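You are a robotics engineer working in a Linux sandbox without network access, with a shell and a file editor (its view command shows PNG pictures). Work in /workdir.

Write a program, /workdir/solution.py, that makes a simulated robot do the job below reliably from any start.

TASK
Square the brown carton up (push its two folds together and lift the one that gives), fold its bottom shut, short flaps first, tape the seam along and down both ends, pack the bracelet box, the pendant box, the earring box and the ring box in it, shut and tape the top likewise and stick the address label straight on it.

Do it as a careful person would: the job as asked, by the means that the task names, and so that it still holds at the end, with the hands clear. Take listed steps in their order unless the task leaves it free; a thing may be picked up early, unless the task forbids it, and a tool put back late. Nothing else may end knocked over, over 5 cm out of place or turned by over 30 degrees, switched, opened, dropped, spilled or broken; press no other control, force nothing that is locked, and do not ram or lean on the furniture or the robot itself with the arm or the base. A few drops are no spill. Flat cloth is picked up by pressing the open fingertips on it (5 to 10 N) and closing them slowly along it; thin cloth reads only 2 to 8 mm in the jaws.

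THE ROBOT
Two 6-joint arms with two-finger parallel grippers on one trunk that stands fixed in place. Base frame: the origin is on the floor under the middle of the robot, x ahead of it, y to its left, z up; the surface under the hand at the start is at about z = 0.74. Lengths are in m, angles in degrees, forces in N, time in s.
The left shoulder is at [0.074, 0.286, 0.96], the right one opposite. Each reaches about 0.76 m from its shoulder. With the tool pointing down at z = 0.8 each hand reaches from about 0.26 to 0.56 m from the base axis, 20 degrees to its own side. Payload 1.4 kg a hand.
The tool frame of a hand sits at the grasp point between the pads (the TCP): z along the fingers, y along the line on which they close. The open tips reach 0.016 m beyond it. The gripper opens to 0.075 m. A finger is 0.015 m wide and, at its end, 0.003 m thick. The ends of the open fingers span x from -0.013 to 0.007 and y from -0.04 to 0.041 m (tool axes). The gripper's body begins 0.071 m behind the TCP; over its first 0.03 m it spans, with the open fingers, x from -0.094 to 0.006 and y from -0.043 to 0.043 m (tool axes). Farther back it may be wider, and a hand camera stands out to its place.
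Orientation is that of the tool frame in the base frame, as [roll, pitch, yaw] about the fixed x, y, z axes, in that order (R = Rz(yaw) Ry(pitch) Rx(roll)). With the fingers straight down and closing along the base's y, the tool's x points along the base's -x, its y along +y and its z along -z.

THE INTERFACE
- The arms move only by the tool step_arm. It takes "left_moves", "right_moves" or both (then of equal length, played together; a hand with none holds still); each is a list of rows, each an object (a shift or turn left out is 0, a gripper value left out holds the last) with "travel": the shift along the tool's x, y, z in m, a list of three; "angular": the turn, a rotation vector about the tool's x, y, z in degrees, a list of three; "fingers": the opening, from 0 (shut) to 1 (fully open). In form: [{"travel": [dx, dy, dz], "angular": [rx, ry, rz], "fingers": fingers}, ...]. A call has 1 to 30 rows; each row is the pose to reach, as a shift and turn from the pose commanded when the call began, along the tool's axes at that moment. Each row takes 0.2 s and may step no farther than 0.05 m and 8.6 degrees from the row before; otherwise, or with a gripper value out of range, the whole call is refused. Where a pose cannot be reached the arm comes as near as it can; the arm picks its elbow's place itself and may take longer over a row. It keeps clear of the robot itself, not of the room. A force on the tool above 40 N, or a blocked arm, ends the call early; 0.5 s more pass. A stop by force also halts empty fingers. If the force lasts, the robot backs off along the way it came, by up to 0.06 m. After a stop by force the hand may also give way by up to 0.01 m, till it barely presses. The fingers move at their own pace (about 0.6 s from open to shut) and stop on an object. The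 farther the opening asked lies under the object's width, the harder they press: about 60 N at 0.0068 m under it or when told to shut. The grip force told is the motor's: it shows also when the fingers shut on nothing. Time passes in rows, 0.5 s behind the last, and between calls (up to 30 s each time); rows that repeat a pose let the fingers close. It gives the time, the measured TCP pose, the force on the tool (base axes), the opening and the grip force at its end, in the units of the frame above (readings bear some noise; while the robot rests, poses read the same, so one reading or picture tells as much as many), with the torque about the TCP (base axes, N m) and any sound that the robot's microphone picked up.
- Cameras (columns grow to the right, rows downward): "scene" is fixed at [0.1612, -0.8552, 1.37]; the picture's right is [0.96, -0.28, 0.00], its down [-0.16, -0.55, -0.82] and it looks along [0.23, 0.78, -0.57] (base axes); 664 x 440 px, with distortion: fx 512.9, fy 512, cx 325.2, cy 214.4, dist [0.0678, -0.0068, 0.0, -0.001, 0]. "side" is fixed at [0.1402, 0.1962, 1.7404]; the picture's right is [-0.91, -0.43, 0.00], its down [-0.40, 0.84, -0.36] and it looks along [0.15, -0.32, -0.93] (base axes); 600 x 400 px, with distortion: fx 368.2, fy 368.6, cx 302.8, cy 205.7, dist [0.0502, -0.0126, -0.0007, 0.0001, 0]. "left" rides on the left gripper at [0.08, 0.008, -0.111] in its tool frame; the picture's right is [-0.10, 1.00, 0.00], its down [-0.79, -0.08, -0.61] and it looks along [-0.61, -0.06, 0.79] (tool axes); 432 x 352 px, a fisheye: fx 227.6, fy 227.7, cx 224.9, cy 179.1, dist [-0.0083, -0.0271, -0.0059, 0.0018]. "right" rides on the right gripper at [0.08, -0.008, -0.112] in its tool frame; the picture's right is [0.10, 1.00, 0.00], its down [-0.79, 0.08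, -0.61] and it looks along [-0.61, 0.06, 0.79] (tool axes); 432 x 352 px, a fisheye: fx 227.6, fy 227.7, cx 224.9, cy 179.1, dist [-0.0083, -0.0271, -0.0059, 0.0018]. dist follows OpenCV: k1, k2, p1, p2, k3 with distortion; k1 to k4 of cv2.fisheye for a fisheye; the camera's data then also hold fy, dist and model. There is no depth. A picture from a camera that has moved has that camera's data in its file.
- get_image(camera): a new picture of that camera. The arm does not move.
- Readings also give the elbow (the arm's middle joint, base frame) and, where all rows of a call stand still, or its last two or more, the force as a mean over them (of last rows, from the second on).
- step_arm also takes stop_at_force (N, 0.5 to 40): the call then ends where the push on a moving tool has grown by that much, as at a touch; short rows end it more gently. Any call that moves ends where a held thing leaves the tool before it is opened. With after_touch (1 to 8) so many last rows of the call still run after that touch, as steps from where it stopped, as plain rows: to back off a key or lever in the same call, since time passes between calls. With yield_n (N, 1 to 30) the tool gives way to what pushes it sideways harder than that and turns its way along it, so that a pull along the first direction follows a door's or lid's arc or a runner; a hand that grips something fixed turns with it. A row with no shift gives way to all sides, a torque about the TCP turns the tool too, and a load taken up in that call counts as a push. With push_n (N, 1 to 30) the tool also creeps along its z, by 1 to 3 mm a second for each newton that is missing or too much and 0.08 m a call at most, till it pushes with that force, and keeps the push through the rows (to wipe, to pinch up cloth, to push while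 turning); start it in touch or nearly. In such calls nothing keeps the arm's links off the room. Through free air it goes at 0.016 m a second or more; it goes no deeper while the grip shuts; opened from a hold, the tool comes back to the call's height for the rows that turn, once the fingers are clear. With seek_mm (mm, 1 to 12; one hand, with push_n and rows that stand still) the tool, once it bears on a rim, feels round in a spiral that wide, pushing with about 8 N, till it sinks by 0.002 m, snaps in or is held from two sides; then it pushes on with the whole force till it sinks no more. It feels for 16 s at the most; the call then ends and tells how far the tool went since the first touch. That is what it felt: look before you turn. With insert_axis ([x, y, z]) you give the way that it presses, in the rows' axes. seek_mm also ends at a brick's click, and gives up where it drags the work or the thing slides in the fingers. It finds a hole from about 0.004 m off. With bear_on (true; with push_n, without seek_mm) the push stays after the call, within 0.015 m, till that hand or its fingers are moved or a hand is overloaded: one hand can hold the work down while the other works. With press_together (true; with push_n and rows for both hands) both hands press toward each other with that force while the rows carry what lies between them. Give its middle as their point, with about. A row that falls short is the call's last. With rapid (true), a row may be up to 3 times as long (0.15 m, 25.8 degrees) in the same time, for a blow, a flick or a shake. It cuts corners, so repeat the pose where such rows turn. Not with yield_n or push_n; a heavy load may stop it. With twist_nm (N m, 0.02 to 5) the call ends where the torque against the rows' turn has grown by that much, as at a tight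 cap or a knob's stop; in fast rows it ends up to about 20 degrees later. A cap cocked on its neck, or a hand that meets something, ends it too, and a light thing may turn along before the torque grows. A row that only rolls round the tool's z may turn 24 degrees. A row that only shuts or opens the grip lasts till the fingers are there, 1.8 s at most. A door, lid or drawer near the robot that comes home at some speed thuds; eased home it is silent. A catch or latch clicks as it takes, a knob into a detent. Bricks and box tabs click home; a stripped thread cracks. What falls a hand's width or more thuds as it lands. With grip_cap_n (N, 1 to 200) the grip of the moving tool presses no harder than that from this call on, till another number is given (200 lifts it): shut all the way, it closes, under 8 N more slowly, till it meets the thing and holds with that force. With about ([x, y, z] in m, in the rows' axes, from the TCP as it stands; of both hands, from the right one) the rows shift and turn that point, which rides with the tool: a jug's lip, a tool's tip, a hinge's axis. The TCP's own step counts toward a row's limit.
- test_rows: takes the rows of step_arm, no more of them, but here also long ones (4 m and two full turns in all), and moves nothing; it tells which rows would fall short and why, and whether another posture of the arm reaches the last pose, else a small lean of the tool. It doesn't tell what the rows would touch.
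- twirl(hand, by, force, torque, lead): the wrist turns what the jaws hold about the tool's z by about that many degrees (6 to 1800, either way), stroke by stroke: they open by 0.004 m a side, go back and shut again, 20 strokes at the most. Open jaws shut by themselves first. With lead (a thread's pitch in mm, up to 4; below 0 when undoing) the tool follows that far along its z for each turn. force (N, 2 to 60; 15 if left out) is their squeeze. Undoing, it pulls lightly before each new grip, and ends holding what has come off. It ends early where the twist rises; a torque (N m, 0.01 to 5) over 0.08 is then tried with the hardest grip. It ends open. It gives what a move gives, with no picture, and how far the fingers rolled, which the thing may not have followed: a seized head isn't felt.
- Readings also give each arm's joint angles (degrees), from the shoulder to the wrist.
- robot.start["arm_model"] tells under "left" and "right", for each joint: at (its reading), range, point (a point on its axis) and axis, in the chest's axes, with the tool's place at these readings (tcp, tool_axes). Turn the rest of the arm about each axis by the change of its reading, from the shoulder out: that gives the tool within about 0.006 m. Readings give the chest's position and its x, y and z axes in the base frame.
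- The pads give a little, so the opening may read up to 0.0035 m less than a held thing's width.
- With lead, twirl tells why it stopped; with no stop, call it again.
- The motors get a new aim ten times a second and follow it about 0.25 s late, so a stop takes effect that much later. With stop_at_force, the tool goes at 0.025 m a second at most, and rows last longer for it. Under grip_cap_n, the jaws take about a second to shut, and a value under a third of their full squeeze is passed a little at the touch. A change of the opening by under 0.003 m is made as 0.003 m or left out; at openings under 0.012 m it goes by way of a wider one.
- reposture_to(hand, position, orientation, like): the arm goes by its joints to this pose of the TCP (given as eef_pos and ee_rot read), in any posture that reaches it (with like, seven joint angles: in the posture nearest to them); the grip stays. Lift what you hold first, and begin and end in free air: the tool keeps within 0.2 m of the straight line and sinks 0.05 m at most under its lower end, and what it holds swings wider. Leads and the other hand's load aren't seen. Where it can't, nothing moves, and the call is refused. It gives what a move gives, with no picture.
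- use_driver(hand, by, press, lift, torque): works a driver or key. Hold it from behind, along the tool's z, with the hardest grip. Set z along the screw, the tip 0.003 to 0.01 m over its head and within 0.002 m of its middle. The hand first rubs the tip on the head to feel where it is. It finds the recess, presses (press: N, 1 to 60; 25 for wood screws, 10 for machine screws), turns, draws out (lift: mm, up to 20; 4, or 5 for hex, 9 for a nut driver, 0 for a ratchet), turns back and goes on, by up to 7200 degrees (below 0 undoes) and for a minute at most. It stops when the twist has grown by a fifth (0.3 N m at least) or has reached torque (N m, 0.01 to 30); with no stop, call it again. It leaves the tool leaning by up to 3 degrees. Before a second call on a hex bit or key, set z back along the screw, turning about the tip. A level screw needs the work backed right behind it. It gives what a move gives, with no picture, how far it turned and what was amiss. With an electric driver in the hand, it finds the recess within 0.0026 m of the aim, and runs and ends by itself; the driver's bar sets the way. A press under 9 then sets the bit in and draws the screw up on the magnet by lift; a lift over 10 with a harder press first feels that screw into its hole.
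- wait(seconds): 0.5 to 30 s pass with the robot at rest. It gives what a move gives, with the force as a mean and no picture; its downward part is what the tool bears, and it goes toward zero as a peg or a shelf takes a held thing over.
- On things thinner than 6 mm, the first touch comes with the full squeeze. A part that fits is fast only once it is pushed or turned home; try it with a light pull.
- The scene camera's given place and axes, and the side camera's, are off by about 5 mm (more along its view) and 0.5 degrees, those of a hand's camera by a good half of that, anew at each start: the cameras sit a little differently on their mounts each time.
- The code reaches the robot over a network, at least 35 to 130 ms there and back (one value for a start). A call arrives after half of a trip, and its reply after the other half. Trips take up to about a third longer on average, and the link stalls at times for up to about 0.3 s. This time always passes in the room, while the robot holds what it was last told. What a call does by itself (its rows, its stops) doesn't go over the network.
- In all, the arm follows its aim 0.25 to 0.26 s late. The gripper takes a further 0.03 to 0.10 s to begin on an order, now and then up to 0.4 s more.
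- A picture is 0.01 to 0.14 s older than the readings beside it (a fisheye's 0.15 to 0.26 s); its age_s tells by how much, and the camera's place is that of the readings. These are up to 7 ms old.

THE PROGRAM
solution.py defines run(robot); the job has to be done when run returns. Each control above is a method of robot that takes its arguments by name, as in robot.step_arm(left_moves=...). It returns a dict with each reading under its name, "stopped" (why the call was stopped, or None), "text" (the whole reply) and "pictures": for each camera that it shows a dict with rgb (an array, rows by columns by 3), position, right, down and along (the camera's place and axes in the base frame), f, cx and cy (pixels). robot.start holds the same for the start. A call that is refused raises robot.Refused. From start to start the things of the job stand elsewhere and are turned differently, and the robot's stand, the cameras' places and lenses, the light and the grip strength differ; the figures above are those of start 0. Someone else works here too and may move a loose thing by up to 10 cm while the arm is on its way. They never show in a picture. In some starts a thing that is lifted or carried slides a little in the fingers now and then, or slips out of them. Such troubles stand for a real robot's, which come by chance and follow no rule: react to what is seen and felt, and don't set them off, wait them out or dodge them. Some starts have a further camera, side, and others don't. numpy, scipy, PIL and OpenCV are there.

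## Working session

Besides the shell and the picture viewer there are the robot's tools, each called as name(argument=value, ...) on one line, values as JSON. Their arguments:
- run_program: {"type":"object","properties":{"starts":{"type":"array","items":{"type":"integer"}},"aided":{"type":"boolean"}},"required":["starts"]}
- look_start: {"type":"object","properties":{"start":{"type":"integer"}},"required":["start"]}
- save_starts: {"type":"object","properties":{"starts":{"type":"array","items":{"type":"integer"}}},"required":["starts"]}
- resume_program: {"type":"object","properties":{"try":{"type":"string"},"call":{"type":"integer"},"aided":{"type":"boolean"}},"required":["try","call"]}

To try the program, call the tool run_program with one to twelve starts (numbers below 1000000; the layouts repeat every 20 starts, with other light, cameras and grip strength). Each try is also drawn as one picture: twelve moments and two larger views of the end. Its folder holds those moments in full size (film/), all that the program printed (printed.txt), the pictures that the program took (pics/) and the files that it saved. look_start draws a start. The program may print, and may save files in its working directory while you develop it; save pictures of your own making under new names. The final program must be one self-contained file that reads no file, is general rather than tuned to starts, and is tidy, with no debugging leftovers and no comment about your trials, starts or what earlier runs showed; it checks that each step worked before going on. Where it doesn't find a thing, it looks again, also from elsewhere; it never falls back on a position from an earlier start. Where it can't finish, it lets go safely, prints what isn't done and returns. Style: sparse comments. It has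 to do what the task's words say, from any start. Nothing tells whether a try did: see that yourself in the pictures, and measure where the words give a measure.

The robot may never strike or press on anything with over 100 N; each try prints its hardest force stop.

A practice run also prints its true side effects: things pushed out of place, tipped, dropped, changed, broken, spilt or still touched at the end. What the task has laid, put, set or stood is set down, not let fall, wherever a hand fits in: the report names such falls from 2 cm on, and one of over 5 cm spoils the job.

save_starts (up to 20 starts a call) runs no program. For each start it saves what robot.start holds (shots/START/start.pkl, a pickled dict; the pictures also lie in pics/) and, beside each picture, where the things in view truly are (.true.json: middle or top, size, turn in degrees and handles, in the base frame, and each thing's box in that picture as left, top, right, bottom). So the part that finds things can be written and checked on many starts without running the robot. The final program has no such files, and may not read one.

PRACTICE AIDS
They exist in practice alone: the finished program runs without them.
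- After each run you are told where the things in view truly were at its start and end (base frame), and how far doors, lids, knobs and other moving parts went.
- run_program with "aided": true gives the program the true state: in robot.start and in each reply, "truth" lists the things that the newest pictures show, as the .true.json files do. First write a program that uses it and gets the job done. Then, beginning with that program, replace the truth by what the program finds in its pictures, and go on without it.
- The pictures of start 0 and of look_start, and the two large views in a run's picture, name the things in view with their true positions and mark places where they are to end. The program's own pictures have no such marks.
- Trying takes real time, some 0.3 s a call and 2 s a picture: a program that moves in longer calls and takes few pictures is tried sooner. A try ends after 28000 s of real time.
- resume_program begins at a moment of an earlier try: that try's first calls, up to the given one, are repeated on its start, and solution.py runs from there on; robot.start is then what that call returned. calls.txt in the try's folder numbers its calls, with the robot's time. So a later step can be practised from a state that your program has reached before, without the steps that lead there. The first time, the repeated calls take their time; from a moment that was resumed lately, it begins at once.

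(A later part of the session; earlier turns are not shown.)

run_program(starts=[40,44,46,48,50,53,55,57,41,47,49,58], aided=true)

```text
start 40: the program ran to its end; ended at 1331 s after 869 calls; force stops 0; side effects: none; picture: runs/081_start40/film.png
truly, at the start (base frame, m): brown carton middle [0.32, -0.175, 0.742], turned -82.0 degrees; bracelet box middle [0.547, -0.076, 0.753], turned 70.0 degrees; brown carton inside top [0.278, -0.181, 0.813], turned -82.0 degrees; pendant box middle [0.292, 0.188, 0.755], turned 79.0 degrees; earring box middle [0.271, -0.025, 0.754], turned -85.0 degrees; ring box middle [0.353, 0.105, 0.759], turned -112.0 degrees; address label middle [0.505, 0.125, 0.815], turned -80.0 degrees; brown carton left wall middle [0.316, -0.145, 0.748], turned to 2.0 degrees (shut 90.0, open 0.0); brown carton back wall middle [0.338, -0.314, 0.751], turned to 178.0 degrees (shut 90.0, open 0.0); brown carton left top flap middle [0.395, -0.134, 0.748], turned to 0.0 degrees (shut 90.0, open 0.0); brown carton front top flap middle [0.403, -0.164, 0.742], turned to 0.0 degrees (shut 90.0, open 0.0); brown carton left bottom flap middle [0.236, -0.156, 0.748], turned to 0.0 degrees (shut 90.0, open 0.0); brown carton front bottom flap middle [0.237, -0.186, 0.742], turned to 0.0 degrees (shut 90.0, open 0.0); brown carton back top flap middle [0.421, -0.302, 0.751], turned to 0.0 degrees (shut 90.0, open 0.0); brown carton back bottom flap middle [0.255, -0.325, 0.751], turned to 0.0 degrees (shut 90.0, open 0.0); brown carton right wall middle [0.342, -0.344, 0.744], turned to 2.0 degrees (shut 90.0, open 0.0)
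truly, at the end (base frame, m): brown carton middle [0.444, -0.124, 0.79], turned -41.0 degrees; address label middle [0.421, -0.153, 0.841], turned -133.0 degrees; care box middle [0.375, 0.455, 0.755], turned -90.0 degrees; red tape gun middle [0.383, -0.503, 0.769], turned 12.0 degrees; label feeder middle [0.538, 0.131, 0.777], turned -80.0 degrees; brown carton back wall middle [0.35, -0.233, 0.79], turned to 90.3 degrees (shut 90.0, open 0.0); brown carton back top flap middle [0.374, -0.206, 0.838], turned to 89.8 degrees (shut 90.0, open 0.0)
truly, parts that move: brown carton left wall turns from 90 (shut) to 0 (open) degrees: 2 at the start, 2 to 135 on the way, 89.7 at the end; brown carton back wall turns from 90 (shut) to 0 (open) degrees: 178 at the start, 45 to 178 on the way, 90.3 at the end; brown carton left top flap turns from 90 (shut) to 0 (open) degrees: 0 at the start, -2.2 to 131.6 on the way, 90 at the end; brown carton front top flap turns from 90 (shut) to 0 (open) degrees: 0 at the start, -1.3 to 90.3 on the way, 90.3 at the end; brown carton left bottom flap turns from 90 (shut) to 0 (open) degrees: 0 at the start, -3.9 to 133.4 on the way, 89.7 at the end; brown carton front bottom flap turns from 90 (shut) to 0 (open) degrees: 0 at the start, -1.7 to 90.3 on the way, 90 at the end; brown carton back top flap turns from 90 (shut) to 0 (open) degrees: 0 at the start, -2.1 to 90.3 on the way, 89.8 at the end; brown carton back bottom flap turns from 90 (shut) to 0 (open) degrees: 0 at the start, -2.1 to 90.3 on the way, 90 at the end
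[1329] DONE 12

start 44: the program ran to its end; ended at 1737 s after 1118 calls; force stops 0; side effects: none; picture: runs/081_start44/film.png
truly, at the start (base frame, m): brown carton middle [0.361, -0.134, 0.742], turned -99.0 degrees; bracelet box middle [0.549, -0.197, 0.753], turned -97.0 degrees; brown carton inside top [0.319, -0.128, 0.813], turned -99.0 degrees; pendant box middle [0.496, 0.187, 0.755], turned -48.0 degrees; earring box middle [0.439, 0.031, 0.754], turned -3.0 degrees; ring box middle [0.339, 0.198, 0.759], turned 134.0 degrees; address label middle [0.534, 0.011, 0.815], turned -83.0 degrees; brown carton left wall middle [0.365, -0.105, 0.748], turned to 2.0 degrees (shut 90.0, open 0.0); brown carton left top flap middle [0.444, -0.117, 0.748], turned to 0.0 degrees (shut 90.0, open 0.0); brown carton left bottom flap middle [0.287, -0.092, 0.748], turned to 0.0 degrees (shut 90.0, open 0.0); brown carton front top flap middle [0.444, -0.148, 0.742], turned to 0.0 degrees (shut 90.0, open 0.0); brown carton back wall middle [0.339, -0.273, 0.751], turned to 178.0 degrees (shut 90.0, open 0.0); brown carton front bottom flap middle [0.278, -0.121, 0.742], turned to 0.0 degrees (shut 90.0, open 0.0); brown carton back top flap middle [0.421, -0.286, 0.751], turned to 0.0 degrees (shut 90.0, open 0.0); brown carton back bottom flap middle [0.256, -0.259, 0.751], turned to 0.0 degrees (shut 90.0, open 0.0); brown carton right wall middle [0.334, -0.302, 0.744], turned to 2.0 degrees (shut 90.0, open 0.0)
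truly, at the end (base frame, m): brown carton middle [0.452, -0.123, 0.79], turned -41.0 degrees; bracelet box middle [0.403, -0.135, 0.76], turned 136.0 degrees; pendant box middle [0.355, -0.161, 0.762], turned -137.0 degrees; earring box middle [0.425, -0.225, 0.761], turned 48.0 degrees; ring box middle [0.469, -0.191, 0.766], turned 53.0 degrees; address label middle [0.428, -0.152, 0.84], turned -134.0 degrees; care box middle [0.425, 0.455, 0.755], turned -90.0 degrees; brown carton back top flap middle [0.38, -0.204, 0.838], turned to 89.7 degrees (shut 90.0, open 0.0); brown carton right top flap middle [0.454, -0.221, 0.834], turned to 90.0 degrees (shut 90.0, open 0.0); brown carton back wall middle [0.357, -0.231, 0.79], turned to 90.0 degrees (shut 90.0, open 0.0); brown carton front top flap middle [0.428, -0.15, 0.838], turned to 90.3 degrees (shut 90.0, open 0.0); red tape gun middle [0.442, -0.495, 0.769], turned -7.0 degrees; brown carton right wall middle [0.48, -0.244, 0.79], turned to 90.0 degrees (shut 90.0, open 0.0); brown carton left top flap middle [0.354, -0.134, 0.834], turned to 90.0 degrees (shut 90.0, open 0.0)
truly, parts that move: brown carton left wall turns from 90 (shut) to 0 (open) degrees: 2 at the start, 2 to 135 on the way, 90 at the end; brown carton left top flap turns from 90 (shut) to 0 (open) degrees: 0 at the start, 0 to 129.5 on the way, 90 at the end; brown carton left bottom flap turns from 90 (shut) to 0 (open) degrees: 0 at the start, 0 to 131.3 on the way, 89.7 at the end; brown carton front top flap turns from 90 (shut) to 0 (open) degrees: 0 at the start, -1.3 to 90.3 on the way, 90.3 at the end; brown carton back wall turns from 90 (shut) to 0 (open) degrees: 178 at the start, 45 to 178 on the way, 90 at the end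; brown carton front bottom flap turns from 90 (shut) to 0 (open) degrees: 0 at the start, -1.8 to 90.3 on the way, 90 at the end; brown carton back top flap turns from 90 (shut) to 0 (open) degrees: 0 at the start, -1.7 to 90.3 on the way, 89.7 at the end; brown carton back bottom flap turns from 90 (shut) to 0 (open) degrees: 0 at the start, -3.2 to 90.3 on the way, 90 at the end
[130] square: the earring box was missed
[809] pack: stopped in row 9 (left hand): the held thing left the tool; the commanded pose is now the measured one
[1044] pack: the earring box was missed
[1736] DONE 12

start 46: the program ran to its end; ended at 1703 s after 1084 calls; force stops 0; side effects: none; picture: runs/081_start46/film.png
truly, at the start (base frame, m): bracelet box middle [0.647, -0.183, 0.753], turned 73.0 degrees; brown carton inside top [0.423, -0.02, 0.813], turned -90.0 degrees; pendant box middle [0.446, 0.216, 0.755], turned -179.0 degrees; earring box middle [0.628, 0.05, 0.754], turned -37.0 degrees; ring box middle [0.332, 0.187, 0.759], turned 105.0 degrees; address label middle [0.598, 0.185, 0.815], turned -90.0 degrees; brown carton back bottom flap middle [0.381, -0.16, 0.751], turned to 0.0 degrees (shut 90.0, open 0.0); brown carton front bottom flap middle [0.381, -0.02, 0.742], turned to 0.0 degrees (shut 90.0, open 0.0); brown carton left bottom flap middle [0.385, 0.01, 0.748], turned to 0.0 degrees (shut 90.0, open 0.0); brown carton right bottom flap middle [0.385, -0.19, 0.744], turned to -0.0 degrees (shut 90.0, open 0.0); brown carton back wall middle [0.465, -0.16, 0.751], turned to 178.0 degrees (shut 90.0, open 0.0); brown carton left wall middle [0.465, 0.01, 0.748], turned to 2.0 degrees (shut 90.0, open 0.0); brown carton right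 wall middle [0.465, -0.19, 0.744], turned to 2.0 degrees (shut 90.0, open 0.0); brown carton back top flap middle [0.549, -0.16, 0.751], turned to 0.0 degrees (shut 90.0, open 0.0); brown carton left top flap middle [0.545, 0.01, 0.748], turned to 0.0 degrees (shut 90.0, open 0.0); brown carton front top flap middle [0.549, -0.02, 0.742], turned to 0.0 degrees (shut 90.0, open 0.0)
truly, at the end (base frame, m): brown carton middle [0.476, -0.101, 0.79], turned -41.0 degrees; address label middle [0.456, -0.13, 0.84], turned -135.0 degrees; care box middle [0.475, 0.555, 0.755], turned -90.0 degrees; label feeder middle [0.631, 0.185, 0.777], turned -90.0 degrees
truly, parts that move: brown carton back bottom flap turns from 90 (shut) to 0 (open) degrees: 0 at the start, -2.2 to 90.4 on the way, 90 at the end; brown carton front bottom flap turns from 90 (shut) to 0 (open) degrees: 0 at the start, -3.4 to 90.3 on the way, 90 at the end; brown carton left bottom flap turns from 90 (shut) to 0 (open) degrees: 0 at the start, 0 to 135.1 on the way, 89.7 at the end; brown carton right bottom flap turns from 90 (shut) to 0 (open) degrees: -0 at the start, -7.1 to 146.5 on the way, 89.7 at the end; brown carton back wall turns from 90 (shut) to 0 (open) degrees: 178 at the start, 45 to 178 on the way, 90.7 at the end; brown carton left wall turns from 90 (shut) to 0 (open) degrees: 2 at the start, 2 to 112.1 on the way, 89.3 at the end; brown carton right wall turns from 90 (shut) to 0 (open) degrees: 2 at the start, 2 to 135 on the way, 89.3 at the end; brown carton back top flap turns from 90 (shut) to 0 (open) degrees: 0 at the start, -4.2 to 90.3 on the way, 89.9 at the end
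[480] bend: the flap was missed
[687] tape: the tape has not stuck all the way
[1050] pack: the earring box was missed
[1702] DONE 12

start 48: the program ran to its end; ended at 1225 s after 852 calls; force stops 0; side effects: none; picture: runs/081_start48/film.png
truly, at the start (base frame, m): brown carton middle [0.415, -0.17, 0.742], turned -90.0 degrees; bracelet box middle [0.6, -0.24, 0.753], turned -88.0 degrees; brown carton inside top [0.373, -0.17, 0.813], turned -90.0 degrees; pendant box middle [0.588, -0.088, 0.755], turned -180.0 degrees; earring box middle [0.335, 0.187, 0.754], turned 80.0 degrees; ring box middle [0.381, 0.097, 0.759], turned 13.0 degrees; address label middle [0.548, 0.035, 0.815], turned -90.0 degrees; brown carton back bottom flap middle [0.331, -0.31, 0.751], turned to 0.0 degrees (shut 90.0, open 0.0); care box middle [0.425, 0.405, 0.755], turned -90.0 degrees; brown carton front bottom flap middle [0.331, -0.17, 0.742], turned to 0.0 degrees (shut 90.0, open 0.0); brown carton left bottom flap middle [0.335, -0.14, 0.748], turned to 0.0 degrees (shut 90.0, open 0.0); brown carton back wall middle [0.415, -0.31, 0.751], turned to 178.0 degrees (shut 90.0, open 0.0); brown carton right wall middle [0.415, -0.34, 0.744], turned to 2.0 degrees (shut 90.0, open 0.0); brown carton left wall middle [0.415, -0.14, 0.748], turned to 2.0 degrees (shut 90.0, open 0.0); brown carton back top flap middle [0.499, -0.31, 0.751], turned to 0.0 degrees (shut 90.0, open 0.0); brown carton right top flap middle [0.495, -0.34, 0.744], turned to -0.0 degrees (shut 90.0, open 0.0)
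truly, at the end (base frame, m): brown carton middle [0.46, -0.114, 0.79], turned -65.0 degrees; bracelet box middle [0.419, -0.101, 0.76], turned 116.0 degrees; brown carton inside top [0.395, -0.143, 0.748], turned -65.0 degrees; pendant box middle [0.364, -0.115, 0.762], turned -154.0 degrees; earring box middle [0.398, -0.191, 0.761], turned -154.0 degrees; ring box middle [0.302, 0.073, 0.759], turned 13.0 degrees; address label middle [0.548, 0.035, 0.815], turned -90.0 degrees; care box middle [0.425, 0.405, 0.755], turned -90.0 degrees; brown carton right top flap middle [0.439, -0.239, 0.87], turned to 0.0 degrees (shut 90.0, open 0.0); brown carton back top flap middle [0.331, -0.179, 0.874], turned to -1.3 degrees (shut 90.0, open 0.0); brown carton left top flap middle [0.354, -0.054, 0.87], turned to 0.0 degrees (shut 90.0, open 0.0); brown carton right wall middle [0.438, -0.239, 0.79], turned to 87.4 degrees (shut 90.0, open 0.0); brown carton front top flap middle [0.46, -0.113, 0.874], turned to -0.5 degrees (shut 90.0, open 0.0); brown carton back wall middle [0.332, -0.179, 0.79], turned to 92.6 degrees (shut 90.0, open 0.0); brown carton left wall middle [0.354, -0.054, 0.79], turned to 87.4 degrees (shut 90.0, open 0.0)
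truly, parts that move: brown carton back bottom flap turns from 90 (shut) to 0 (open) degrees: 0 at the start, -3.2 to 90.3 on the way, 90.1 at the end; brown carton front bottom flap turns from 90 (shut) to 0 (open) degrees: 0 at the start, -1.3 to 90.3 on the way, 90.2 at the end; brown carton left bottom flap turns from 90 (shut) to 0 (open) degrees: 0 at the start, 0 to 134.2 on the way, 89.9 at the end; brown carton back wall turns from 90 (shut) to 0 (open) degrees: 178 at the start, 45 to 178 on the way, 92.6 at the end; brown carton right wall turns from 90 (shut) to 0 (open) degrees: 2 at the start, 2 to 135 on the way, 87.4 at the end; brown carton left wall turns from 90 (shut) to 0 (open) degrees: 2 at the start, 2 to 135 on the way, 87.4 at the end; brown carton back top flap turns from 90 (shut) to 0 (open) degrees: 0 at the start, -3.5 to 2.8 on the way, -1.3 at the end; brown carton right top flap turns from 90 (shut) to 0 (open) degrees: -0 at the start, -0 to -0 on the way, 0 at the end
[146] square: the pendant box was missed
[514] bend: the flap was missed
[967] pack: the earring box does not stay where it was seen
[1044] pack: the ring box does not stay where it was seen
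[1087] pack: the ring box does not stay where it was seen
[1125] pack: the ring box does not stay where it was seen
[1170] pack: the ring box does not stay where it was seen
[1209] pack: the ring box does not stay where it was seen
[1224] STOPPED in pack the ring box - the ring box does not stay where it was seen

start 50: the program ran to its end; ended at 1651 s after 1014 calls; force stops 0; side effects: none; picture: runs/081_start50/film.png
truly, at the start (base frame, m): brown carton middle [0.341, -0.158, 0.742], turned -94.0 degrees; bracelet box middle [0.536, -0.262, 0.753], turned 118.0 degrees; brown carton inside top [0.299, -0.155, 0.813], turned -94.0 degrees; pendant box middle [0.284, 0.085, 0.755], turned 54.0 degrees; earring box middle [0.391, 0.112, 0.754], turned -40.0 degrees; ring box middle [0.236, -0.021, 0.759], turned -162.0 degrees; address label middle [0.511, 0.008, 0.815], turned -94.0 degrees; care box middle [0.375, 0.405, 0.755], turned -90.0 degrees; brown carton back bottom flap middle [0.247, -0.291, 0.751], turned to 0.0 degrees (shut 90.0, open 0.0); brown carton back wall middle [0.331, -0.298, 0.751], turned to 178.0 degrees (shut 90.0, open 0.0); brown carton right bottom flap middle [0.249, -0.322, 0.744], turned to -0.0 degrees (shut 90.0, open 0.0); brown carton right wall middle [0.328, -0.328, 0.744], turned to 2.0 degrees (shut 90.0, open 0.0); brown carton front bottom flap middle [0.258, -0.152, 0.742], turned to 0.0 degrees (shut 90.0, open 0.0); brown carton back top flap middle [0.414, -0.304, 0.751], turned to 0.0 degrees (shut 90.0, open 0.0); brown carton left bottom flap middle [0.264, -0.122, 0.748], turned to 0.0 degrees (shut 90.0, open 0.0); brown carton left wall middle [0.344, -0.128, 0.748], turned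 to 2.0 degrees (shut 90.0, open 0.0)
truly, at the end (base frame, m): brown carton middle [0.444, -0.12, 0.79], turned -41.0 degrees; bracelet box middle [0.4, -0.129, 0.76], turned -40.0 degrees; brown carton inside top [0.397, -0.174, 0.748], turned -41.0 degrees; pendant box middle [0.354, -0.158, 0.762], turned -133.0 degrees; earring box middle [0.424, -0.216, 0.761], turned 48.0 degrees; ring box middle [0.469, -0.183, 0.766], turned -40.0 degrees; address label middle [0.281, 0.366, 0.928], turned 167.0 degrees; care box middle [0.375, 0.405, 0.755], turned -90.0 degrees; brown carton back top flap middle [0.375, -0.203, 0.838], turned to 90.0 degrees (shut 90.0, open 0.0); brown carton right top flap middle [0.448, -0.218, 0.834], turned to 90.0 degrees (shut 90.0, open 0.0); brown carton back wall middle [0.352, -0.23, 0.79], turned to 91.0 degrees (shut 90.0, open 0.0); brown carton front top flap middle [0.42, -0.147, 0.838], turned to 90.3 degrees (shut 90.0, open 0.0); brown carton left top flap middle [0.348, -0.131, 0.834], turned to 90.0 degrees (shut 90.0, open 0.0); brown carton right wall middle [0.475, -0.241, 0.79], turned to 89.0 degrees (shut 90.0, open 0.0)
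truly, parts that move: brown carton back bottom flap turns from 90 (shut) to 0 (open) degrees: 0 at the start, -1.6 to 90.3 on the way, 90 at the end; brown carton back wall turns from 90 (shut) to 0 (open) degrees: 178 at the start, 45 to 178 on the way, 91 at the end; brown carton right bottom flap turns from 90 (shut) to 0 (open) degrees: -0 at the start, -0.8 to 141.7 on the way, 89.7 at the end; brown carton right wall turns from 90 (shut) to 0 (open) degrees: 2 at the start, 2 to 135 on the way, 89 at the end; brown carton front bottom flap turns from 90 (shut) to 0 (open) degrees: 0 at the start, -0.6 to 90.3 on the way, 90 at the end; brown carton back top flap turns from 90 (shut) to 0 (open) degrees: 0 at the start, -4.4 to 90.3 on the way, 90 at the end; brown carton left bottom flap turns from 90 (shut) to 0 (open) degrees: 0 at the start, 0 to 139 on the way, 89.7 at the end; brown carton left wall turns from 90 (shut) to 0 (open) degrees: 2 at the start, 2 to 135 on the way, 89 at the end
[755] pack: the pendant box was missed
solution.py:2436: RuntimeWarning: invalid value encountered in arcsin
  return f"K{mm(K[:3, 3] - TABLE * Z)} yaw{yaw_of(K):.0f} up({a(np.degrees(np.arcsin(K[2, :2])))}) sk{skew:.0f} b[{a(f['bottom'])}] t[{a(f['top'])}]"
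[1384] put_label: the label has not come off
[1452] put_label: the label cannot be found
[1515] put_label: the label cannot be found
[1578] put_label: the label cannot be found
[1641] put_label: the label cannot be found
[1650] STOPPED in stick the label on - the label cannot be found

start 53: the program ran to its end; ended at 1435 s after 924 calls; force stops 0; side effects: none; picture: runs/081_start53/film.png
truly, at the start (base frame, m): brown carton middle [0.315, -0.07, 0.742], turned -90.0 degrees; bracelet box middle [0.511, -0.198, 0.753], turned 160.0 degrees; brown carton inside top [0.273, -0.07, 0.813], turned -90.0 degrees; pendant box middle [0.492, -0.004, 0.755], turned -122.0 degrees; earring box middle [0.367, 0.262, 0.754], turned 177.0 degrees; ring box middle [0.205, 0.209, 0.759], turned 5.0 degrees; address label middle [0.448, 0.135, 0.815], turned -90.0 degrees; brown carton left wall middle [0.315, -0.04, 0.748], turned to 2.0 degrees (shut 90.0, open 0.0); brown carton back wall middle [0.315, -0.21, 0.751], turned to 178.0 degrees (shut 90.0, open 0.0); brown carton front bottom flap middle [0.231, -0.07, 0.742], turned to 0.0 degrees (shut 90.0, open 0.0); brown carton left bottom flap middle [0.235, -0.04, 0.748], turned to 0.0 degrees (shut 90.0, open 0.0); brown carton back bottom flap middle [0.231, -0.21, 0.751], turned to 0.0 degrees (shut 90.0, open 0.0); brown carton front top flap middle [0.399, -0.07, 0.742], turned to 0.0 degrees (shut 90.0, open 0.0); brown carton left top flap middle [0.395, -0.04, 0.748], turned to 0.0 degrees (shut 90.0, open 0.0); brown carton back top flap middle [0.399, -0.21, 0.751], turned to 0.0 degrees (shut 90.0, open 0.0); brown carton right wall middle [0.315, -0.24, 0.744], turned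 to 2.0 degrees (shut 90.0, open 0.0)
truly, at the end (base frame, m): brown carton middle [0.448, -0.121, 0.79], turned -41.0 degrees; bracelet box middle [0.401, -0.132, 0.76], turned -41.0 degrees; brown carton inside top [0.401, -0.176, 0.748], turned -41.0 degrees; pendant box middle [0.354, -0.157, 0.762], turned -133.0 degrees; earring box middle [0.421, -0.216, 0.761], turned -134.0 degrees; ring box middle [0.473, -0.184, 0.766], turned 138.0 degrees; address label middle [0.422, -0.15, 0.84], turned -132.0 degrees; care box middle [0.325, 0.505, 0.755], turned -90.0 degrees; red tape gun middle [0.352, -0.424, 0.769], turned 4.0 degrees; label feeder middle [0.481, 0.135, 0.777], turned -90.0 degrees; brown carton back wall middle [0.354, -0.23, 0.79], turned to 90.2 degrees (shut 90.0, open 0.0); brown carton back top flap middle [0.377, -0.203, 0.838], turned to 89.8 degrees (shut 90.0, open 0.0)
truly, parts that move: brown carton left wall turns from 90 (shut) to 0 (open) degrees: 2 at the start, 2 to 135 on the way, 89.8 at the end; brown carton back wall turns from 90 (shut) to 0 (open) degrees: 178 at the start, 45 to 178 on the way, 90.2 at the end; brown carton front bottom flap turns from 90 (shut) to 0 (open) degrees: 0 at the start, -1.5 to 90.3 on the way, 90 at the end; brown carton left bottom flap turns from 90 (shut) to 0 (open) degrees: 0 at the start, -1.3 to 130.4 on the way, 89.7 at the end; brown carton back bottom flap turns from 90 (shut) to 0 (open) degrees: 0 at the start, -1.8 to 90.3 on the way, 90 at the end; brown carton front top flap turns from 90 (shut) to 0 (open) degrees: 0 at the start, -3 to 90.4 on the way, 90.3 at the end; brown carton left top flap turns from 90 (shut) to 0 (open) degrees: 0 at the start, -3 to 130.8 on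 the way, 90 at the end; brown carton back top flap turns from 90 (shut) to 0 (open) degrees: 0 at the start, -3 to 90.3 on the way, 89.8 at the end
[827] pack: the earring box was missed
[1434] DONE 12

start 55: the program ran to its end; ended at 1428 s after 926 calls; force stops 1, the hardest at 40 N; side effects: none; picture: runs/081_start55/film.png
truly, at the start (base frame, m): brown carton middle [0.374, -0.056, 0.742], turned -87.0 degrees; bracelet box middle [0.573, -0.144, 0.753], turned -53.0 degrees; brown carton inside top [0.332, -0.058, 0.813], turned -87.0 degrees; pendant box middle [0.277, 0.172, 0.755], turned 65.0 degrees; earring box middle [0.379, 0.131, 0.754], turned 77.0 degrees; ring box middle [0.598, 0.003, 0.759], turned -8.0 degrees; address label middle [0.486, 0.19, 0.815], turned -109.0 degrees; brown carton back bottom flap middle [0.297, -0.2, 0.751], turned to 0.0 degrees (shut 90.0, open 0.0); brown carton front bottom flap middle [0.29, -0.06, 0.742], turned to 0.0 degrees (shut 90.0, open 0.0); brown carton back wall middle [0.38, -0.196, 0.751], turned to 178.0 degrees (shut 90.0, open 0.0); brown carton left bottom flap middle [0.293, -0.03, 0.748], turned to 0.0 degrees (shut 90.0, open 0.0); brown carton right bottom flap middle [0.302, -0.229, 0.744], turned to -0.0 degrees (shut 90.0, open 0.0); brown carton left wall middle [0.373, -0.026, 0.748], turned to 2.0 degrees (shut 90.0, open 0.0); brown carton right wall middle [0.382, -0.226, 0.744], turned to 2.0 degrees (shut 90.0, open 0.0); label feeder middle [0.517, 0.179, 0.777], turned -109.0 degrees; brown carton back top flap middle [0.464, -0.192, 0.751], turned to 0.0 degrees (shut 90.0, open 0.0)
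truly, at the end (base frame, m): brown carton middle [0.444, -0.113, 0.79], turned -39.0 degrees; bracelet box middle [0.4, -0.124, 0.76], turned 139.0 degrees; brown carton inside top [0.399, -0.169, 0.748], turned -39.0 degrees; pendant box middle [0.352, -0.152, 0.762], turned 49.0 degrees; earring box middle [0.42, -0.216, 0.761], turned 54.0 degrees; ring box middle [0.469, -0.18, 0.766], turned 59.0 degrees; address label middle [0.437, -0.144, 0.84], turned -132.0 degrees; care box middle [0.375, 0.505, 0.755], turned -90.0 degrees; label feeder middle [0.517, 0.179, 0.777], turned -109.0 degrees; red tape gun middle [0.39, -0.423, 0.769], turned 22.0 degrees; brown carton back wall middle [0.355, -0.226, 0.79], turned to 91.2 degrees (shut 90.0, open 0.0); brown carton back top flap middle [0.378, -0.199, 0.838], turned to 89.9 degrees (shut 90.0, open 0.0)
truly, parts that move: brown carton back bottom flap turns from 90 (shut) to 0 (open) degrees: 0 at the start, -1.5 to 90.3 on the way, 89.9 at the end; brown carton front bottom flap turns from 90 (shut) to 0 (open) degrees: 0 at the start, -1.5 to 90.3 on the way, 89.9 at the end; brown carton back wall turns from 90 (shut) to 0 (open) degrees: 178 at the start, 45 to 178 on the way, 91.2 at the end; brown carton left bottom flap turns from 90 (shut) to 0 (open) degrees: 0 at the start, -0.7 to 138.9 on the way, 89.7 at the end; brown carton right bottom flap turns from 90 (shut) to 0 (open) degrees: -0 at the start, -0.9 to 144.5 on the way, 89.7 at the end; brown carton left wall turns from 90 (shut) to 0 (open) degrees: 2 at the start, 2 to 135 on the way, 88.8 at the end; brown carton right wall turns from 90 (shut) to 0 (open) degrees: 2 at the start, 2 to 135 on the way, 88.8 at the end; brown carton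 back top flap turns from 90 (shut) to 0 (open) degrees: 0 at the start, -3.3 to 90.3 on the way, 89.9 at the end
[85] move_gun: stopped in row 1 (right hand): the force on the tool passed its limit at 40 N (the readings are from after the stop); the commanded pose is now the measured one
[1427] DONE 12

start 57: the program ran to its end; ended at 1363 s after 871 calls; force stops 0; side effects: none; picture: runs/081_start57/film.png
truly, at the start (base frame, m): brown carton middle [0.468, -0.131, 0.742], turned -91.0 degrees; bracelet box middle [0.666, -0.05, 0.753], turned 44.0 degrees; brown carton inside top [0.426, -0.131, 0.813], turned -91.0 degrees; pendant box middle [0.543, 0.116, 0.755], turned 130.0 degrees; earring box middle [0.398, 0.126, 0.754], turned -22.0 degrees; ring box middle [0.356, 0.236, 0.759], turned -83.0 degrees; address label middle [0.639, 0.101, 0.815], turned -88.0 degrees; brown carton back bottom flap middle [0.382, -0.27, 0.751], turned to 0.0 degrees (shut 90.0, open 0.0); brown carton front bottom flap middle [0.384, -0.13, 0.742], turned to 0.0 degrees (shut 90.0, open 0.0); brown carton left bottom flap middle [0.389, -0.1, 0.748], turned to 0.0 degrees (shut 90.0, open 0.0); brown carton right bottom flap middle [0.386, -0.3, 0.744], turned to -0.0 degrees (shut 90.0, open 0.0); brown carton back wall middle [0.466, -0.271, 0.751], turned to 178.0 degrees (shut 90.0, open 0.0); brown carton left wall middle [0.469, -0.101, 0.748], turned to 2.0 degrees (shut 90.0, open 0.0); brown carton right wall middle [0.466, -0.302, 0.744], turned to 2.0 degrees (shut 90.0, open 0.0); brown carton back top flap middle [0.55, -0.273, 0.751], turned to 0.0 degrees (shut 90.0, open 0.0); care box middle [0.475, 0.455, 0.755],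 turned -90.0 degrees
truly, at the end (base frame, m): brown carton middle [0.468, -0.119, 0.79], turned -40.0 degrees; bracelet box middle [0.421, -0.125, 0.76], turned 137.0 degrees; brown carton inside top [0.422, -0.174, 0.748], turned -40.0 degrees; pendant box middle [0.377, -0.153, 0.762], turned -134.0 degrees; earring box middle [0.436, -0.217, 0.761], turned 50.0 degrees; ring box middle [0.488, -0.189, 0.766], turned -134.0 degrees; address label middle [0.45, -0.147, 0.841], turned -131.0 degrees; care box middle [0.475, 0.455, 0.755], turned -90.0 degrees; brown carton back wall middle [0.377, -0.23, 0.79], turned to 90.9 degrees (shut 90.0, open 0.0); brown carton back top flap middle [0.4, -0.203, 0.838], turned to 89.8 degrees (shut 90.0, open 0.0)
truly, parts that move: brown carton back bottom flap turns from 90 (shut) to 0 (open) degrees: 0 at the start, -2 to 90.3 on the way, 90 at the end; brown carton front bottom flap turns from 90 (shut) to 0 (open) degrees: 0 at the start, -1.4 to 90.4 on the way, 90 at the end; brown carton left bottom flap turns from 90 (shut) to 0 (open) degrees: 0 at the start, 0 to 138.4 on the way, 89.7 at the end; brown carton right bottom flap turns from 90 (shut) to 0 (open) degrees: -0 at the start, -0.9 to 147.8 on the way, 89.7 at the end; brown carton back wall turns from 90 (shut) to 0 (open) degrees: 178 at the start, 45 to 178 on the way, 90.9 at the end; brown carton left wall turns from 90 (shut) to 0 (open) degrees: 2 at the start, 2 to 107.6 on the way, 89.1 at the end; brown carton right wall turns from 90 (shut) to 0 (open) degrees: 2 at the start, 2 to 135 on the way, 89.1 at the end; brown carton back top flap turns from 90 (shut) to 0 (open) degrees: 0 at the start, -3.6 to 90.3 on the way, 89.8 at the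 end
[427] bend: the flap was missed
[1362] DONE 12

start 41: the program ran to its end; ended at 1752 s after 979 calls; force stops 1, the hardest at 40 N; side effects: parcel left top is still touched; parcel right top is still touched; picture: runs/081_start41/film.png
truly, at the start (base frame, m): bracelet box middle [0.665, -0.213, 0.753], turned 64.0 degrees; brown carton inside top [0.442, -0.077, 0.813], turned -118.0 degrees; pendant box middle [0.36, 0.153, 0.755], turned 131.0 degrees; earring box middle [0.668, -0.007, 0.754], turned 151.0 degrees; ring box middle [0.441, 0.302, 0.759], turned 41.0 degrees; address label middle [0.598, 0.128, 0.815], turned -79.0 degrees; brown carton back bottom flap middle [0.34, -0.181, 0.751], turned to 0.0 degrees (shut 90.0, open 0.0); brown carton right bottom flap middle [0.329, -0.209, 0.744], turned to -0.0 degrees (shut 90.0, open 0.0); brown carton back wall middle [0.414, -0.22, 0.751], turned to 178.0 degrees (shut 90.0, open 0.0); brown carton front bottom flap middle [0.405, -0.057, 0.742], turned to 0.0 degrees (shut 90.0, open 0.0); brown carton left bottom flap middle [0.423, -0.033, 0.748], turned to 0.0 degrees (shut 90.0, open 0.0); brown carton right wall middle [0.399, -0.247, 0.744], turned to 2.0 degrees (shut 90.0, open 0.0); brown carton left wall middle [0.493, -0.07, 0.748], turned to 2.0 degrees (shut 90.0, open 0.0); brown carton back top flap middle [0.488, -0.26, 0.751], turned to 0.0 degrees (shut 90.0, open 0.0); brown carton right top flap middle [0.47, -0.284, 0.744], turned to -0.0 degrees (shut 90.0, open 0.0); brown carton front top flap middle [0.553, -0.136, 0.742], turned to 0.0 degrees (shut 90.0, open 0.0)
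truly, at the end (base frame, m): brown carton middle [0.467, -0.153, 0.79], turned -94.0 degrees; bracelet box middle [0.438, -0.122, 0.76], turned 82.0 degrees; brown carton inside top [0.396, -0.148, 0.748], turned -94.0 degrees; pendant box middle [0.39, -0.102, 0.762], turned 172.0 degrees; earring box middle [0.368, -0.196, 0.761], turned -4.0 degrees; ring box middle [0.425, -0.218, 0.766], turned -97.0 degrees; address label middle [0.598, 0.128, 0.815], turned -79.0 degrees; brown carton right top flap middle [0.389, -0.228, 0.86], turned to 42.6 degrees (shut 90.0, open 0.0); brown carton left top flap middle [0.402, -0.07, 0.863], turned to 36.4 degrees (shut 90.0, open 0.0); brown carton right wall middle [0.388, -0.252, 0.79], turned to 87.7 degrees (shut 90.0, open 0.0); brown carton left wall middle [0.403, -0.049, 0.79], turned to 87.7 degrees (shut 90.0, open 0.0); brown carton back top flap middle [0.324, -0.148, 0.874], turned to 0.4 degrees (shut 90.0, open 0.0); brown carton front top flap middle [0.468, -0.153, 0.874], turned to -1.1 degrees (shut 90.0, open 0.0); brown carton left bottom flap middle [0.402, -0.085, 0.745], turned to 89.7 degrees (shut 90.0, open 0.0); brown carton back wall middle [0.324, -0.148, 0.79], turned to 92.3 degrees (shut 90.0, open 0.0); brown carton back bottom flap middle [0.359, -0.151, 0.742], turned to 90.0 degrees (shut 90.0, open 0.0)
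truly, parts that move: brown carton back bottom flap turns from 90 (shut) to 0 (open) degrees: 0 at the start, -1.6 to 90.3 on the way, 90 at the end; brown carton right bottom flap turns from 90 (shut) to 0 (open) degrees: -0 at the start, -2.4 to 144.5 on the way, 89.7 at the end; brown carton back wall turns from 90 (shut) to 0 (open) degrees: 178 at the start, 45 to 178 on the way, 92.3 at the end; brown carton front bottom flap turns from 90 (shut) to 0 (open) degrees: 0 at the start, -1.5 to 90.3 on the way, 90.1 at the end; brown carton left bottom flap turns from 90 (shut) to 0 (open) degrees: 0 at the start, 0 to 136 on the way, 89.7 at the end; brown carton right wall turns from 90 (shut) to 0 (open) degrees: 2 at the start, 2 to 135 on the way, 87.7 at the end; brown carton left wall turns from 90 (shut) to 0 (open) degrees: 2 at the start, 2 to 106.6 on the way, 87.7 at the end; brown carton back top flap turns from 90 (shut) to 0 (open) degrees: 0 at the start, -3.2 to 2.5 on the way, 0.4 at the end
[196] square: the earring box was missed
[320] square: the hand does not get down to the earring box
[403] square: stopped in row 4 (right hand): the force on the tool passed its limit at 40 N (the readings are from after the stop); the commanded pose is now the measured one
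[1110] bend: the flap was missed
[1750]  in attempt
    return step(room, *arguments)
  File "solution.py", line 1876, in fold_far_flap
    fold_pair(room)
    ~~~~~~~~~^^^^^^
  File "solution.py", line 1863, in fold_pair
    arms.go(**{h: p[i] for h, p in paths.items()}, speed=0.04, hold=1)
    ~~~~~~~^^^^^^^^^^^^^^^^^^^^^^^^^^^^^^^^^^^^^^^^^^^^^^^^^^^^^^^^^^^
  File "solution.py", line 438, in go
    self.play(paths, fingers, **options)
    ~~~~~~~~~^^^^^^^^^^^^^^^^^^^^^^^^^^^
  File "solution.py", line 2488, in play
    _play(self, paths, fingers, push, **o)
    ~~~~~^^^^^^^^^^^^^^^^^^^^^^^^^^^^^^^^^
  File "solution.py", line 393, in play
    self.reply = self.robot.step_arm(**moves, **options)
                 ~~~~~~~~~~~~~~~~~~~^^^^^^^^^^^^^^^^^^^^
  File "solution.py", line 2400, in g
    if NOW['t'] > 1750 and name != 'wait': raise TimeoutError
                                           ^^^^^^^^^^^^^^^^^^
TimeoutError

start 47: the program ran to its end; ended at 1752 s after 1174 calls; force stops 0; side effects: parcel gun is still touched; picture: runs/081_start47/film.png
truly, at the start (base frame, m): brown carton middle [0.339, -0.139, 0.742], turned -98.0 degrees; bracelet box middle [0.544, -0.09, 0.753], turned -156.0 degrees; brown carton inside top [0.298, -0.133, 0.813], turned -98.0 degrees; pendant box middle [0.288, 0.217, 0.755], turned -174.0 degrees; earring box middle [0.422, 0.039, 0.754], turned -173.0 degrees; ring box middle [0.311, 0.108, 0.759], turned -140.0 degrees; address label middle [0.501, 0.055, 0.815], turned -90.0 degrees; care box middle [0.375, 0.455, 0.755], turned -90.0 degrees; brown carton left wall middle [0.344, -0.109, 0.748], turned to 2.0 degrees (shut 90.0, open 0.0); brown carton front top flap middle [0.422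, -0.151, 0.742], turned to 0.0 degrees (shut 90.0, open 0.0); brown carton left top flap middle [0.423, -0.121, 0.748], turned to 0.0 degrees (shut 90.0, open 0.0); brown carton back wall middle [0.32, -0.278, 0.751], turned to 178.0 degrees (shut 90.0, open 0.0); brown carton left bottom flap middle [0.264, -0.098, 0.748], turned to 0.0 degrees (shut 90.0, open 0.0); brown carton front bottom flap middle [0.256, -0.128, 0.742], turned to 0.0 degrees (shut 90.0, open 0.0); brown carton back top flap middle [0.403, -0.289, 0.751], turned to 0.0 degrees (shut 90.0, open 0.0); brown carton back bottom flap middle [0.237, -0.266, 0.751], turned to 0.0 degrees (shut 90.0, open 0.0)
truly, at the end (base frame, m): brown carton middle [0.446, -0.116, 0.79], turned -41.0 degrees; brown carton inside top [0.398, -0.17, 0.748], turned -41.0 degrees; address label middle [0.418, -0.142, 0.84], turned -133.0 degrees; red tape gun middle [0.404, -0.46, 0.769], turned 3.0 degrees; brown carton back wall middle [0.351, -0.224, 0.79], turned to 90.0 degrees (shut 90.0, open 0.0); brown carton right wall middle [0.475, -0.237, 0.79], turned to 90.0 degrees (shut 90.0, open 0.0); brown carton back bottom flap middle [0.374, -0.197, 0.742], turned to 90.0 degrees (shut 90.0, open 0.0); brown carton right top flap middle [0.448, -0.213, 0.834], turned to 90.0 degrees (shut 90.0, open 0.0); brown carton back top flap middle [0.374, -0.197, 0.838], turned to 89.8 degrees (shut 90.0, open 0.0); care box middle [0.375, 0.455, 0.755], turned -90.0 degrees; brown carton front top flap middle [0.422, -0.143, 0.838], turned to 90.3 degrees (shut 90.0, open 0.0); brown carton left top flap middle [0.348, -0.126, 0.834], turned to 90.0 degrees (shut 90.0, open 0.0); brown carton left wall middle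 [0.321, -0.103, 0.79], turned to 90.0 degrees (shut 90.0, open 0.0); leaflet middle [0.738, -0.252, 0.873], turned -90.0 degrees
truly, parts that move: brown carton left wall turns from 90 (shut) to 0 (open) degrees: 2 at the start, 2 to 135 on the way, 90 at the end; brown carton front top flap turns from 90 (shut) to 0 (open) degrees: 0 at the start, -1.1 to 90.3 on the way, 90.3 at the end; brown carton left top flap turns from 90 (shut) to 0 (open) degrees: 0 at the start, -2 to 129.4 on the way, 90 at the end; brown carton back wall turns from 90 (shut) to 0 (open) degrees: 178 at the start, 45 to 178 on the way, 90 at the end; brown carton left bottom flap turns from 90 (shut) to 0 (open) degrees: 0 at the start, -3.2 to 126.6 on the way, 89.7 at the end; brown carton front bottom flap turns from 90 (shut) to 0 (open) degrees: 0 at the start, -2.3 to 90.3 on the way, 90 at the end; brown carton back top flap turns from 90 (shut) to 0 (open) degrees: 0 at the start, -3 to 90.3 on the way, 89.8 at the end; brown carton back bottom flap turns from 90 (shut) to 0 (open) degrees: 0 at the start, -1.8 to 90.3 on the way, 90 at the end
[608] bend: the flap was missed
[805] tape: the tape has not stuck all the way
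[1751] n attempt
    return step(room, *arguments)
  File "solution.py", line 2009, in move_gun
    return_gun(room)
    ~~~~~~~~~~^^^^^^
  File "solution.py", line 1994, in return_gun
    arms.go(right=shifted(pose, -0.09 * pose[:3, 2]), speed=0.1, hold=1)
    ~~~~~~~^^^^^^^^^^^^^^^^^^^^^^^^^^^^^^^^^^^^^^^^^^^^^^^^^^^^^^^^^^^^^
  File "solution.py", line 438, in go
    self.play(paths, fingers, **options)
    ~~~~~~~~~^^^^^^^^^^^^^^^^^^^^^^^^^^^
  File "solution.py", line 2488, in play
    _play(self, paths, fingers, push, **o)
    ~~~~~^^^^^^^^^^^^^^^^^^^^^^^^^^^^^^^^^
  File "solution.py", line 393, in play
    self.reply = self.robot.step_arm(**moves, **options)
                 ~~~~~~~~~~~~~~~~~~~^^^^^^^^^^^^^^^^^^^^
  File "solution.py", line 2400, in g
    if NOW['t'] > 1750 and name != 'wait': raise TimeoutError
                                           ^^^^^^^^^^^^^^^^^^
TimeoutError

start 49: the program ran to its end; ended at 1721 s after 1135 calls; force stops 0; side effects: none; picture: runs/081_start49/film.png
truly, at the start (base frame, m): brown carton middle [0.382, -0.043, 0.742], turned -99.0 degrees; bracelet box middle [0.537, -0.121, 0.753], turned -98.0 degrees; brown carton inside top [0.34, -0.037, 0.813], turned -99.0 degrees; pendant box middle [0.326, 0.285, 0.755], turned -139.0 degrees; earring box middle [0.567, -0.006, 0.754], turned -116.0 degrees; ring box middle [0.275, 0.166, 0.759], turned -162.0 degrees; address label middle [0.478, 0.196, 0.815], turned -88.0 degrees; care box middle [0.375, 0.555, 0.755], turned -90.0 degrees; red tape gun middle [0.383, -0.405, 0.769], turned -1.0 degrees; brown carton right bottom flap middle [0.278, -0.2, 0.744], turned to -0.0 degrees (shut 90.0, open 0.0); brown carton right wall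 middle [0.357, -0.212, 0.744], turned to 2.0 degrees (shut 90.0, open 0.0); brown carton back bottom flap middle [0.278, -0.169, 0.751], turned to 0.0 degrees (shut 90.0, open 0.0); brown carton back wall middle [0.361, -0.182, 0.751], turned to 178.0 degrees (shut 90.0, open 0.0); brown carton right top flap middle [0.436, -0.223, 0.744], turned to -0.0 degrees (shut 90.0, open 0.0); brown carton back top flap middle [0.444, -0.194, 0.751], turned to 0.0 degrees (shut 90.0, open 0.0); label feeder middle [0.511, 0.198, 0.777], turned -88.0 degrees
truly, at the end (base frame, m): brown carton middle [0.443, -0.123, 0.79], turned -40.0 degrees; address label middle [0.428, -0.159, 0.84], turned -130.0 degrees; care box middle [0.375, 0.555, 0.755], turned -90.0 degrees; label feeder middle [0.511, 0.198, 0.777], turned -88.0 degrees; brown carton back top flap middle [0.374, -0.206, 0.838], turned to 89.8 degrees (shut 90.0, open 0.0); brown carton right top flap middle [0.448, -0.221, 0.834], turned to 90.0 degrees (shut 90.0, open 0.0); red tape gun middle [0.383, -0.409, 0.769], turned -1.0 degrees; brown carton back wall middle [0.351, -0.233, 0.79], turned to 90.2 degrees (shut 90.0, open 0.0); brown carton front top flap middle [0.42, -0.15, 0.838], turned to 90.3 degrees (shut 90.0, open 0.0); brown carton right wall middle [0.475, -0.244, 0.79], turned to 89.8 degrees (shut 90.0, open 0.0); brown carton left top flap middle [0.346, -0.136, 0.834], turned to 90.0 degrees (shut 90.0, open 0.0)
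truly, parts that move: brown carton right bottom flap turns from 90 (shut) to 0 (open) degrees: -0 at the start, -0.3 to 143.5 on the way, 89.7 at the end; brown carton right wall turns from 90 (shut) to 0 (open) degrees: 2 at the start, 2 to 135 on the way, 89.8 at the end; brown carton back bottom flap turns from 90 (shut) to 0 (open) degrees: 0 at the start, -1.8 to 90.3 on the way, 90 at the end; brown carton back wall turns from 90 (shut) to 0 (open) degrees: 178 at the start, 45 to 178 on the way, 90.2 at the end; brown carton right top flap turns from 90 (shut) to 0 (open) degrees: -0 at the start, -0 to 132.7 on the way, 90 at the end; brown carton back top flap turns from 90 (shut) to 0 (open) degrees: 0 at the start, -2.6 to 90.3 on the way, 89.8 at the end; brown carton left bottom flap turns from 90 (shut) to 0 (open) degrees: 0 at the start, -0.3 to 137.4 on the way, 89.7 at the end; brown carton front bottom flap turns from 90 (shut) to 0 (open) degrees: 0 at the start, -2.5 to 90.3 on the way, 90 at the end
[583] tape: stopped in row 2 (left hand): the arm was blocked (hand on something outside); the commanded pose is now the measured one
[779] tape: the tape has not stuck all the way
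[1720] DONE 12

start 58: the program ran to its end; ended at 1518 s after 931 calls; force stops 0; side effects: none; picture: runs/081_start58/film.png
truly, at the start (base frame, m): brown carton middle [0.373, -0.05, 0.742], turned -107.0 degrees; bracelet box middle [0.56, -0.132, 0.753], turned -127.0 degrees; brown carton inside top [0.332, -0.037, 0.813], turned -107.0 degrees; pendant box middle [0.353, 0.193, 0.755], turned -76.0 degrees; earring box middle [0.252, 0.193, 0.754], turned -61.0 degrees; ring box middle [0.568, -0.012, 0.759], turned 10.0 degrees; address label middle [0.509, 0.215, 0.815], turned -92.0 degrees; brown carton back bottom flap middle [0.251, -0.159, 0.751], turned to 0.0 degrees (shut 90.0, open 0.0); brown carton back wall middle [0.331, -0.184, 0.751], turned to 178.0 degrees (shut 90.0, open 0.0); brown carton front bottom flap middle [0.293, -0.025, 0.742], turned to 0.0 degrees (shut 90.0, open 0.0); brown carton left bottom flap middle [0.305, 0.003, 0.748], turned to 0.0 degrees (shut 90.0, open 0.0); brown carton left wall middle [0.382, -0.021, 0.748], turned to 2.0 degrees (shut 90.0, open 0.0); brown carton back top flap middle [0.411, -0.209, 0.751], turned to 0.0 degrees (shut 90.0, open 0.0); brown carton front top flap middle [0.453, -0.075, 0.742], turned to 0.0 degrees (shut 90.0, open 0.0); brown carton left top flap middle [0.458, -0.045, 0.748], turned to 0.0 degrees (shut 90.0, open 0.0); red tape gun middle [0.442, -0.342, 0.769], turned 4.0 degrees
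truly, at the end (base frame, m): brown carton middle [0.451, -0.111, 0.79], turned -42.0 degrees; bracelet box middle [0.399, -0.124, 0.76], turned -43.0 degrees; earring box middle [0.422, -0.21, 0.761], turned 47.0 degrees; ring box middle [0.476, -0.174, 0.766], turned 137.0 degrees; address label middle [0.433, -0.152, 0.84], turned -133.0 degrees; care box middle [0.375, 0.555, 0.755], turned -90.0 degrees; brown carton back top flap middle [0.378, -0.191, 0.838], turned to 89.8 degrees (shut 90.0, open 0.0); brown carton right top flap middle [0.452, -0.208, 0.834], turned to 90.0 degrees (shut 90.0, open 0.0); brown carton back wall middle [0.354, -0.217, 0.79], turned to 90.0 degrees (shut 90.0, open 0.0); red tape gun middle [0.441, -0.339, 0.769], turned 6.0 degrees; brown carton front top flap middle [0.427, -0.137, 0.838], turned to 90.3 degrees (shut 90.0, open 0.0); brown carton right wall middle [0.478, -0.233, 0.79], turned to 90.0 degrees (shut 90.0, open 0.0); brown carton left top flap middle [0.354, -0.119, 0.834], turned to 90.0 degrees (shut 90.0, open 0.0)
truly, parts that move: brown carton back bottom flap turns from 90 (shut) to 0 (open) degrees: 0 at the start, -2.1 to 90.3 on the way, 90 at the end; brown carton back wall turns from 90 (shut) to 0 (open) degrees: 178 at the start, 45 to 178 on the way, 90 at the end; brown carton front bottom flap turns from 90 (shut) to 0 (open) degrees: 0 at the start, -1.5 to 90.1 on the way, 90 at the end; brown carton left bottom flap turns from 90 (shut) to 0 (open) degrees: 0 at the start, -1.2 to 134.6 on the way, 89.7 at the end; brown carton left wall turns from 90 (shut) to 0 (open) degrees: 2 at the start, 2 to 135 on the way, 90 at the end; brown carton back top flap turns from 90 (shut) to 0 (open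) degrees: 0 at the start, -3 to 90.3 on the way, 89.8 at the end; brown carton front top flap turns from 90 (shut) to 0 (open) degrees: 0 at the start, -3 to 90.3 on the way, 90.3 at the end; brown carton left top flap turns from 90 (shut) to 0 (open) degrees: 0 at the start, -1.6 to 132 on the way, 90 at the end
[536] bend: the flap was missed
[1213] bend: the flap was missed
[1517] DONE 12
```

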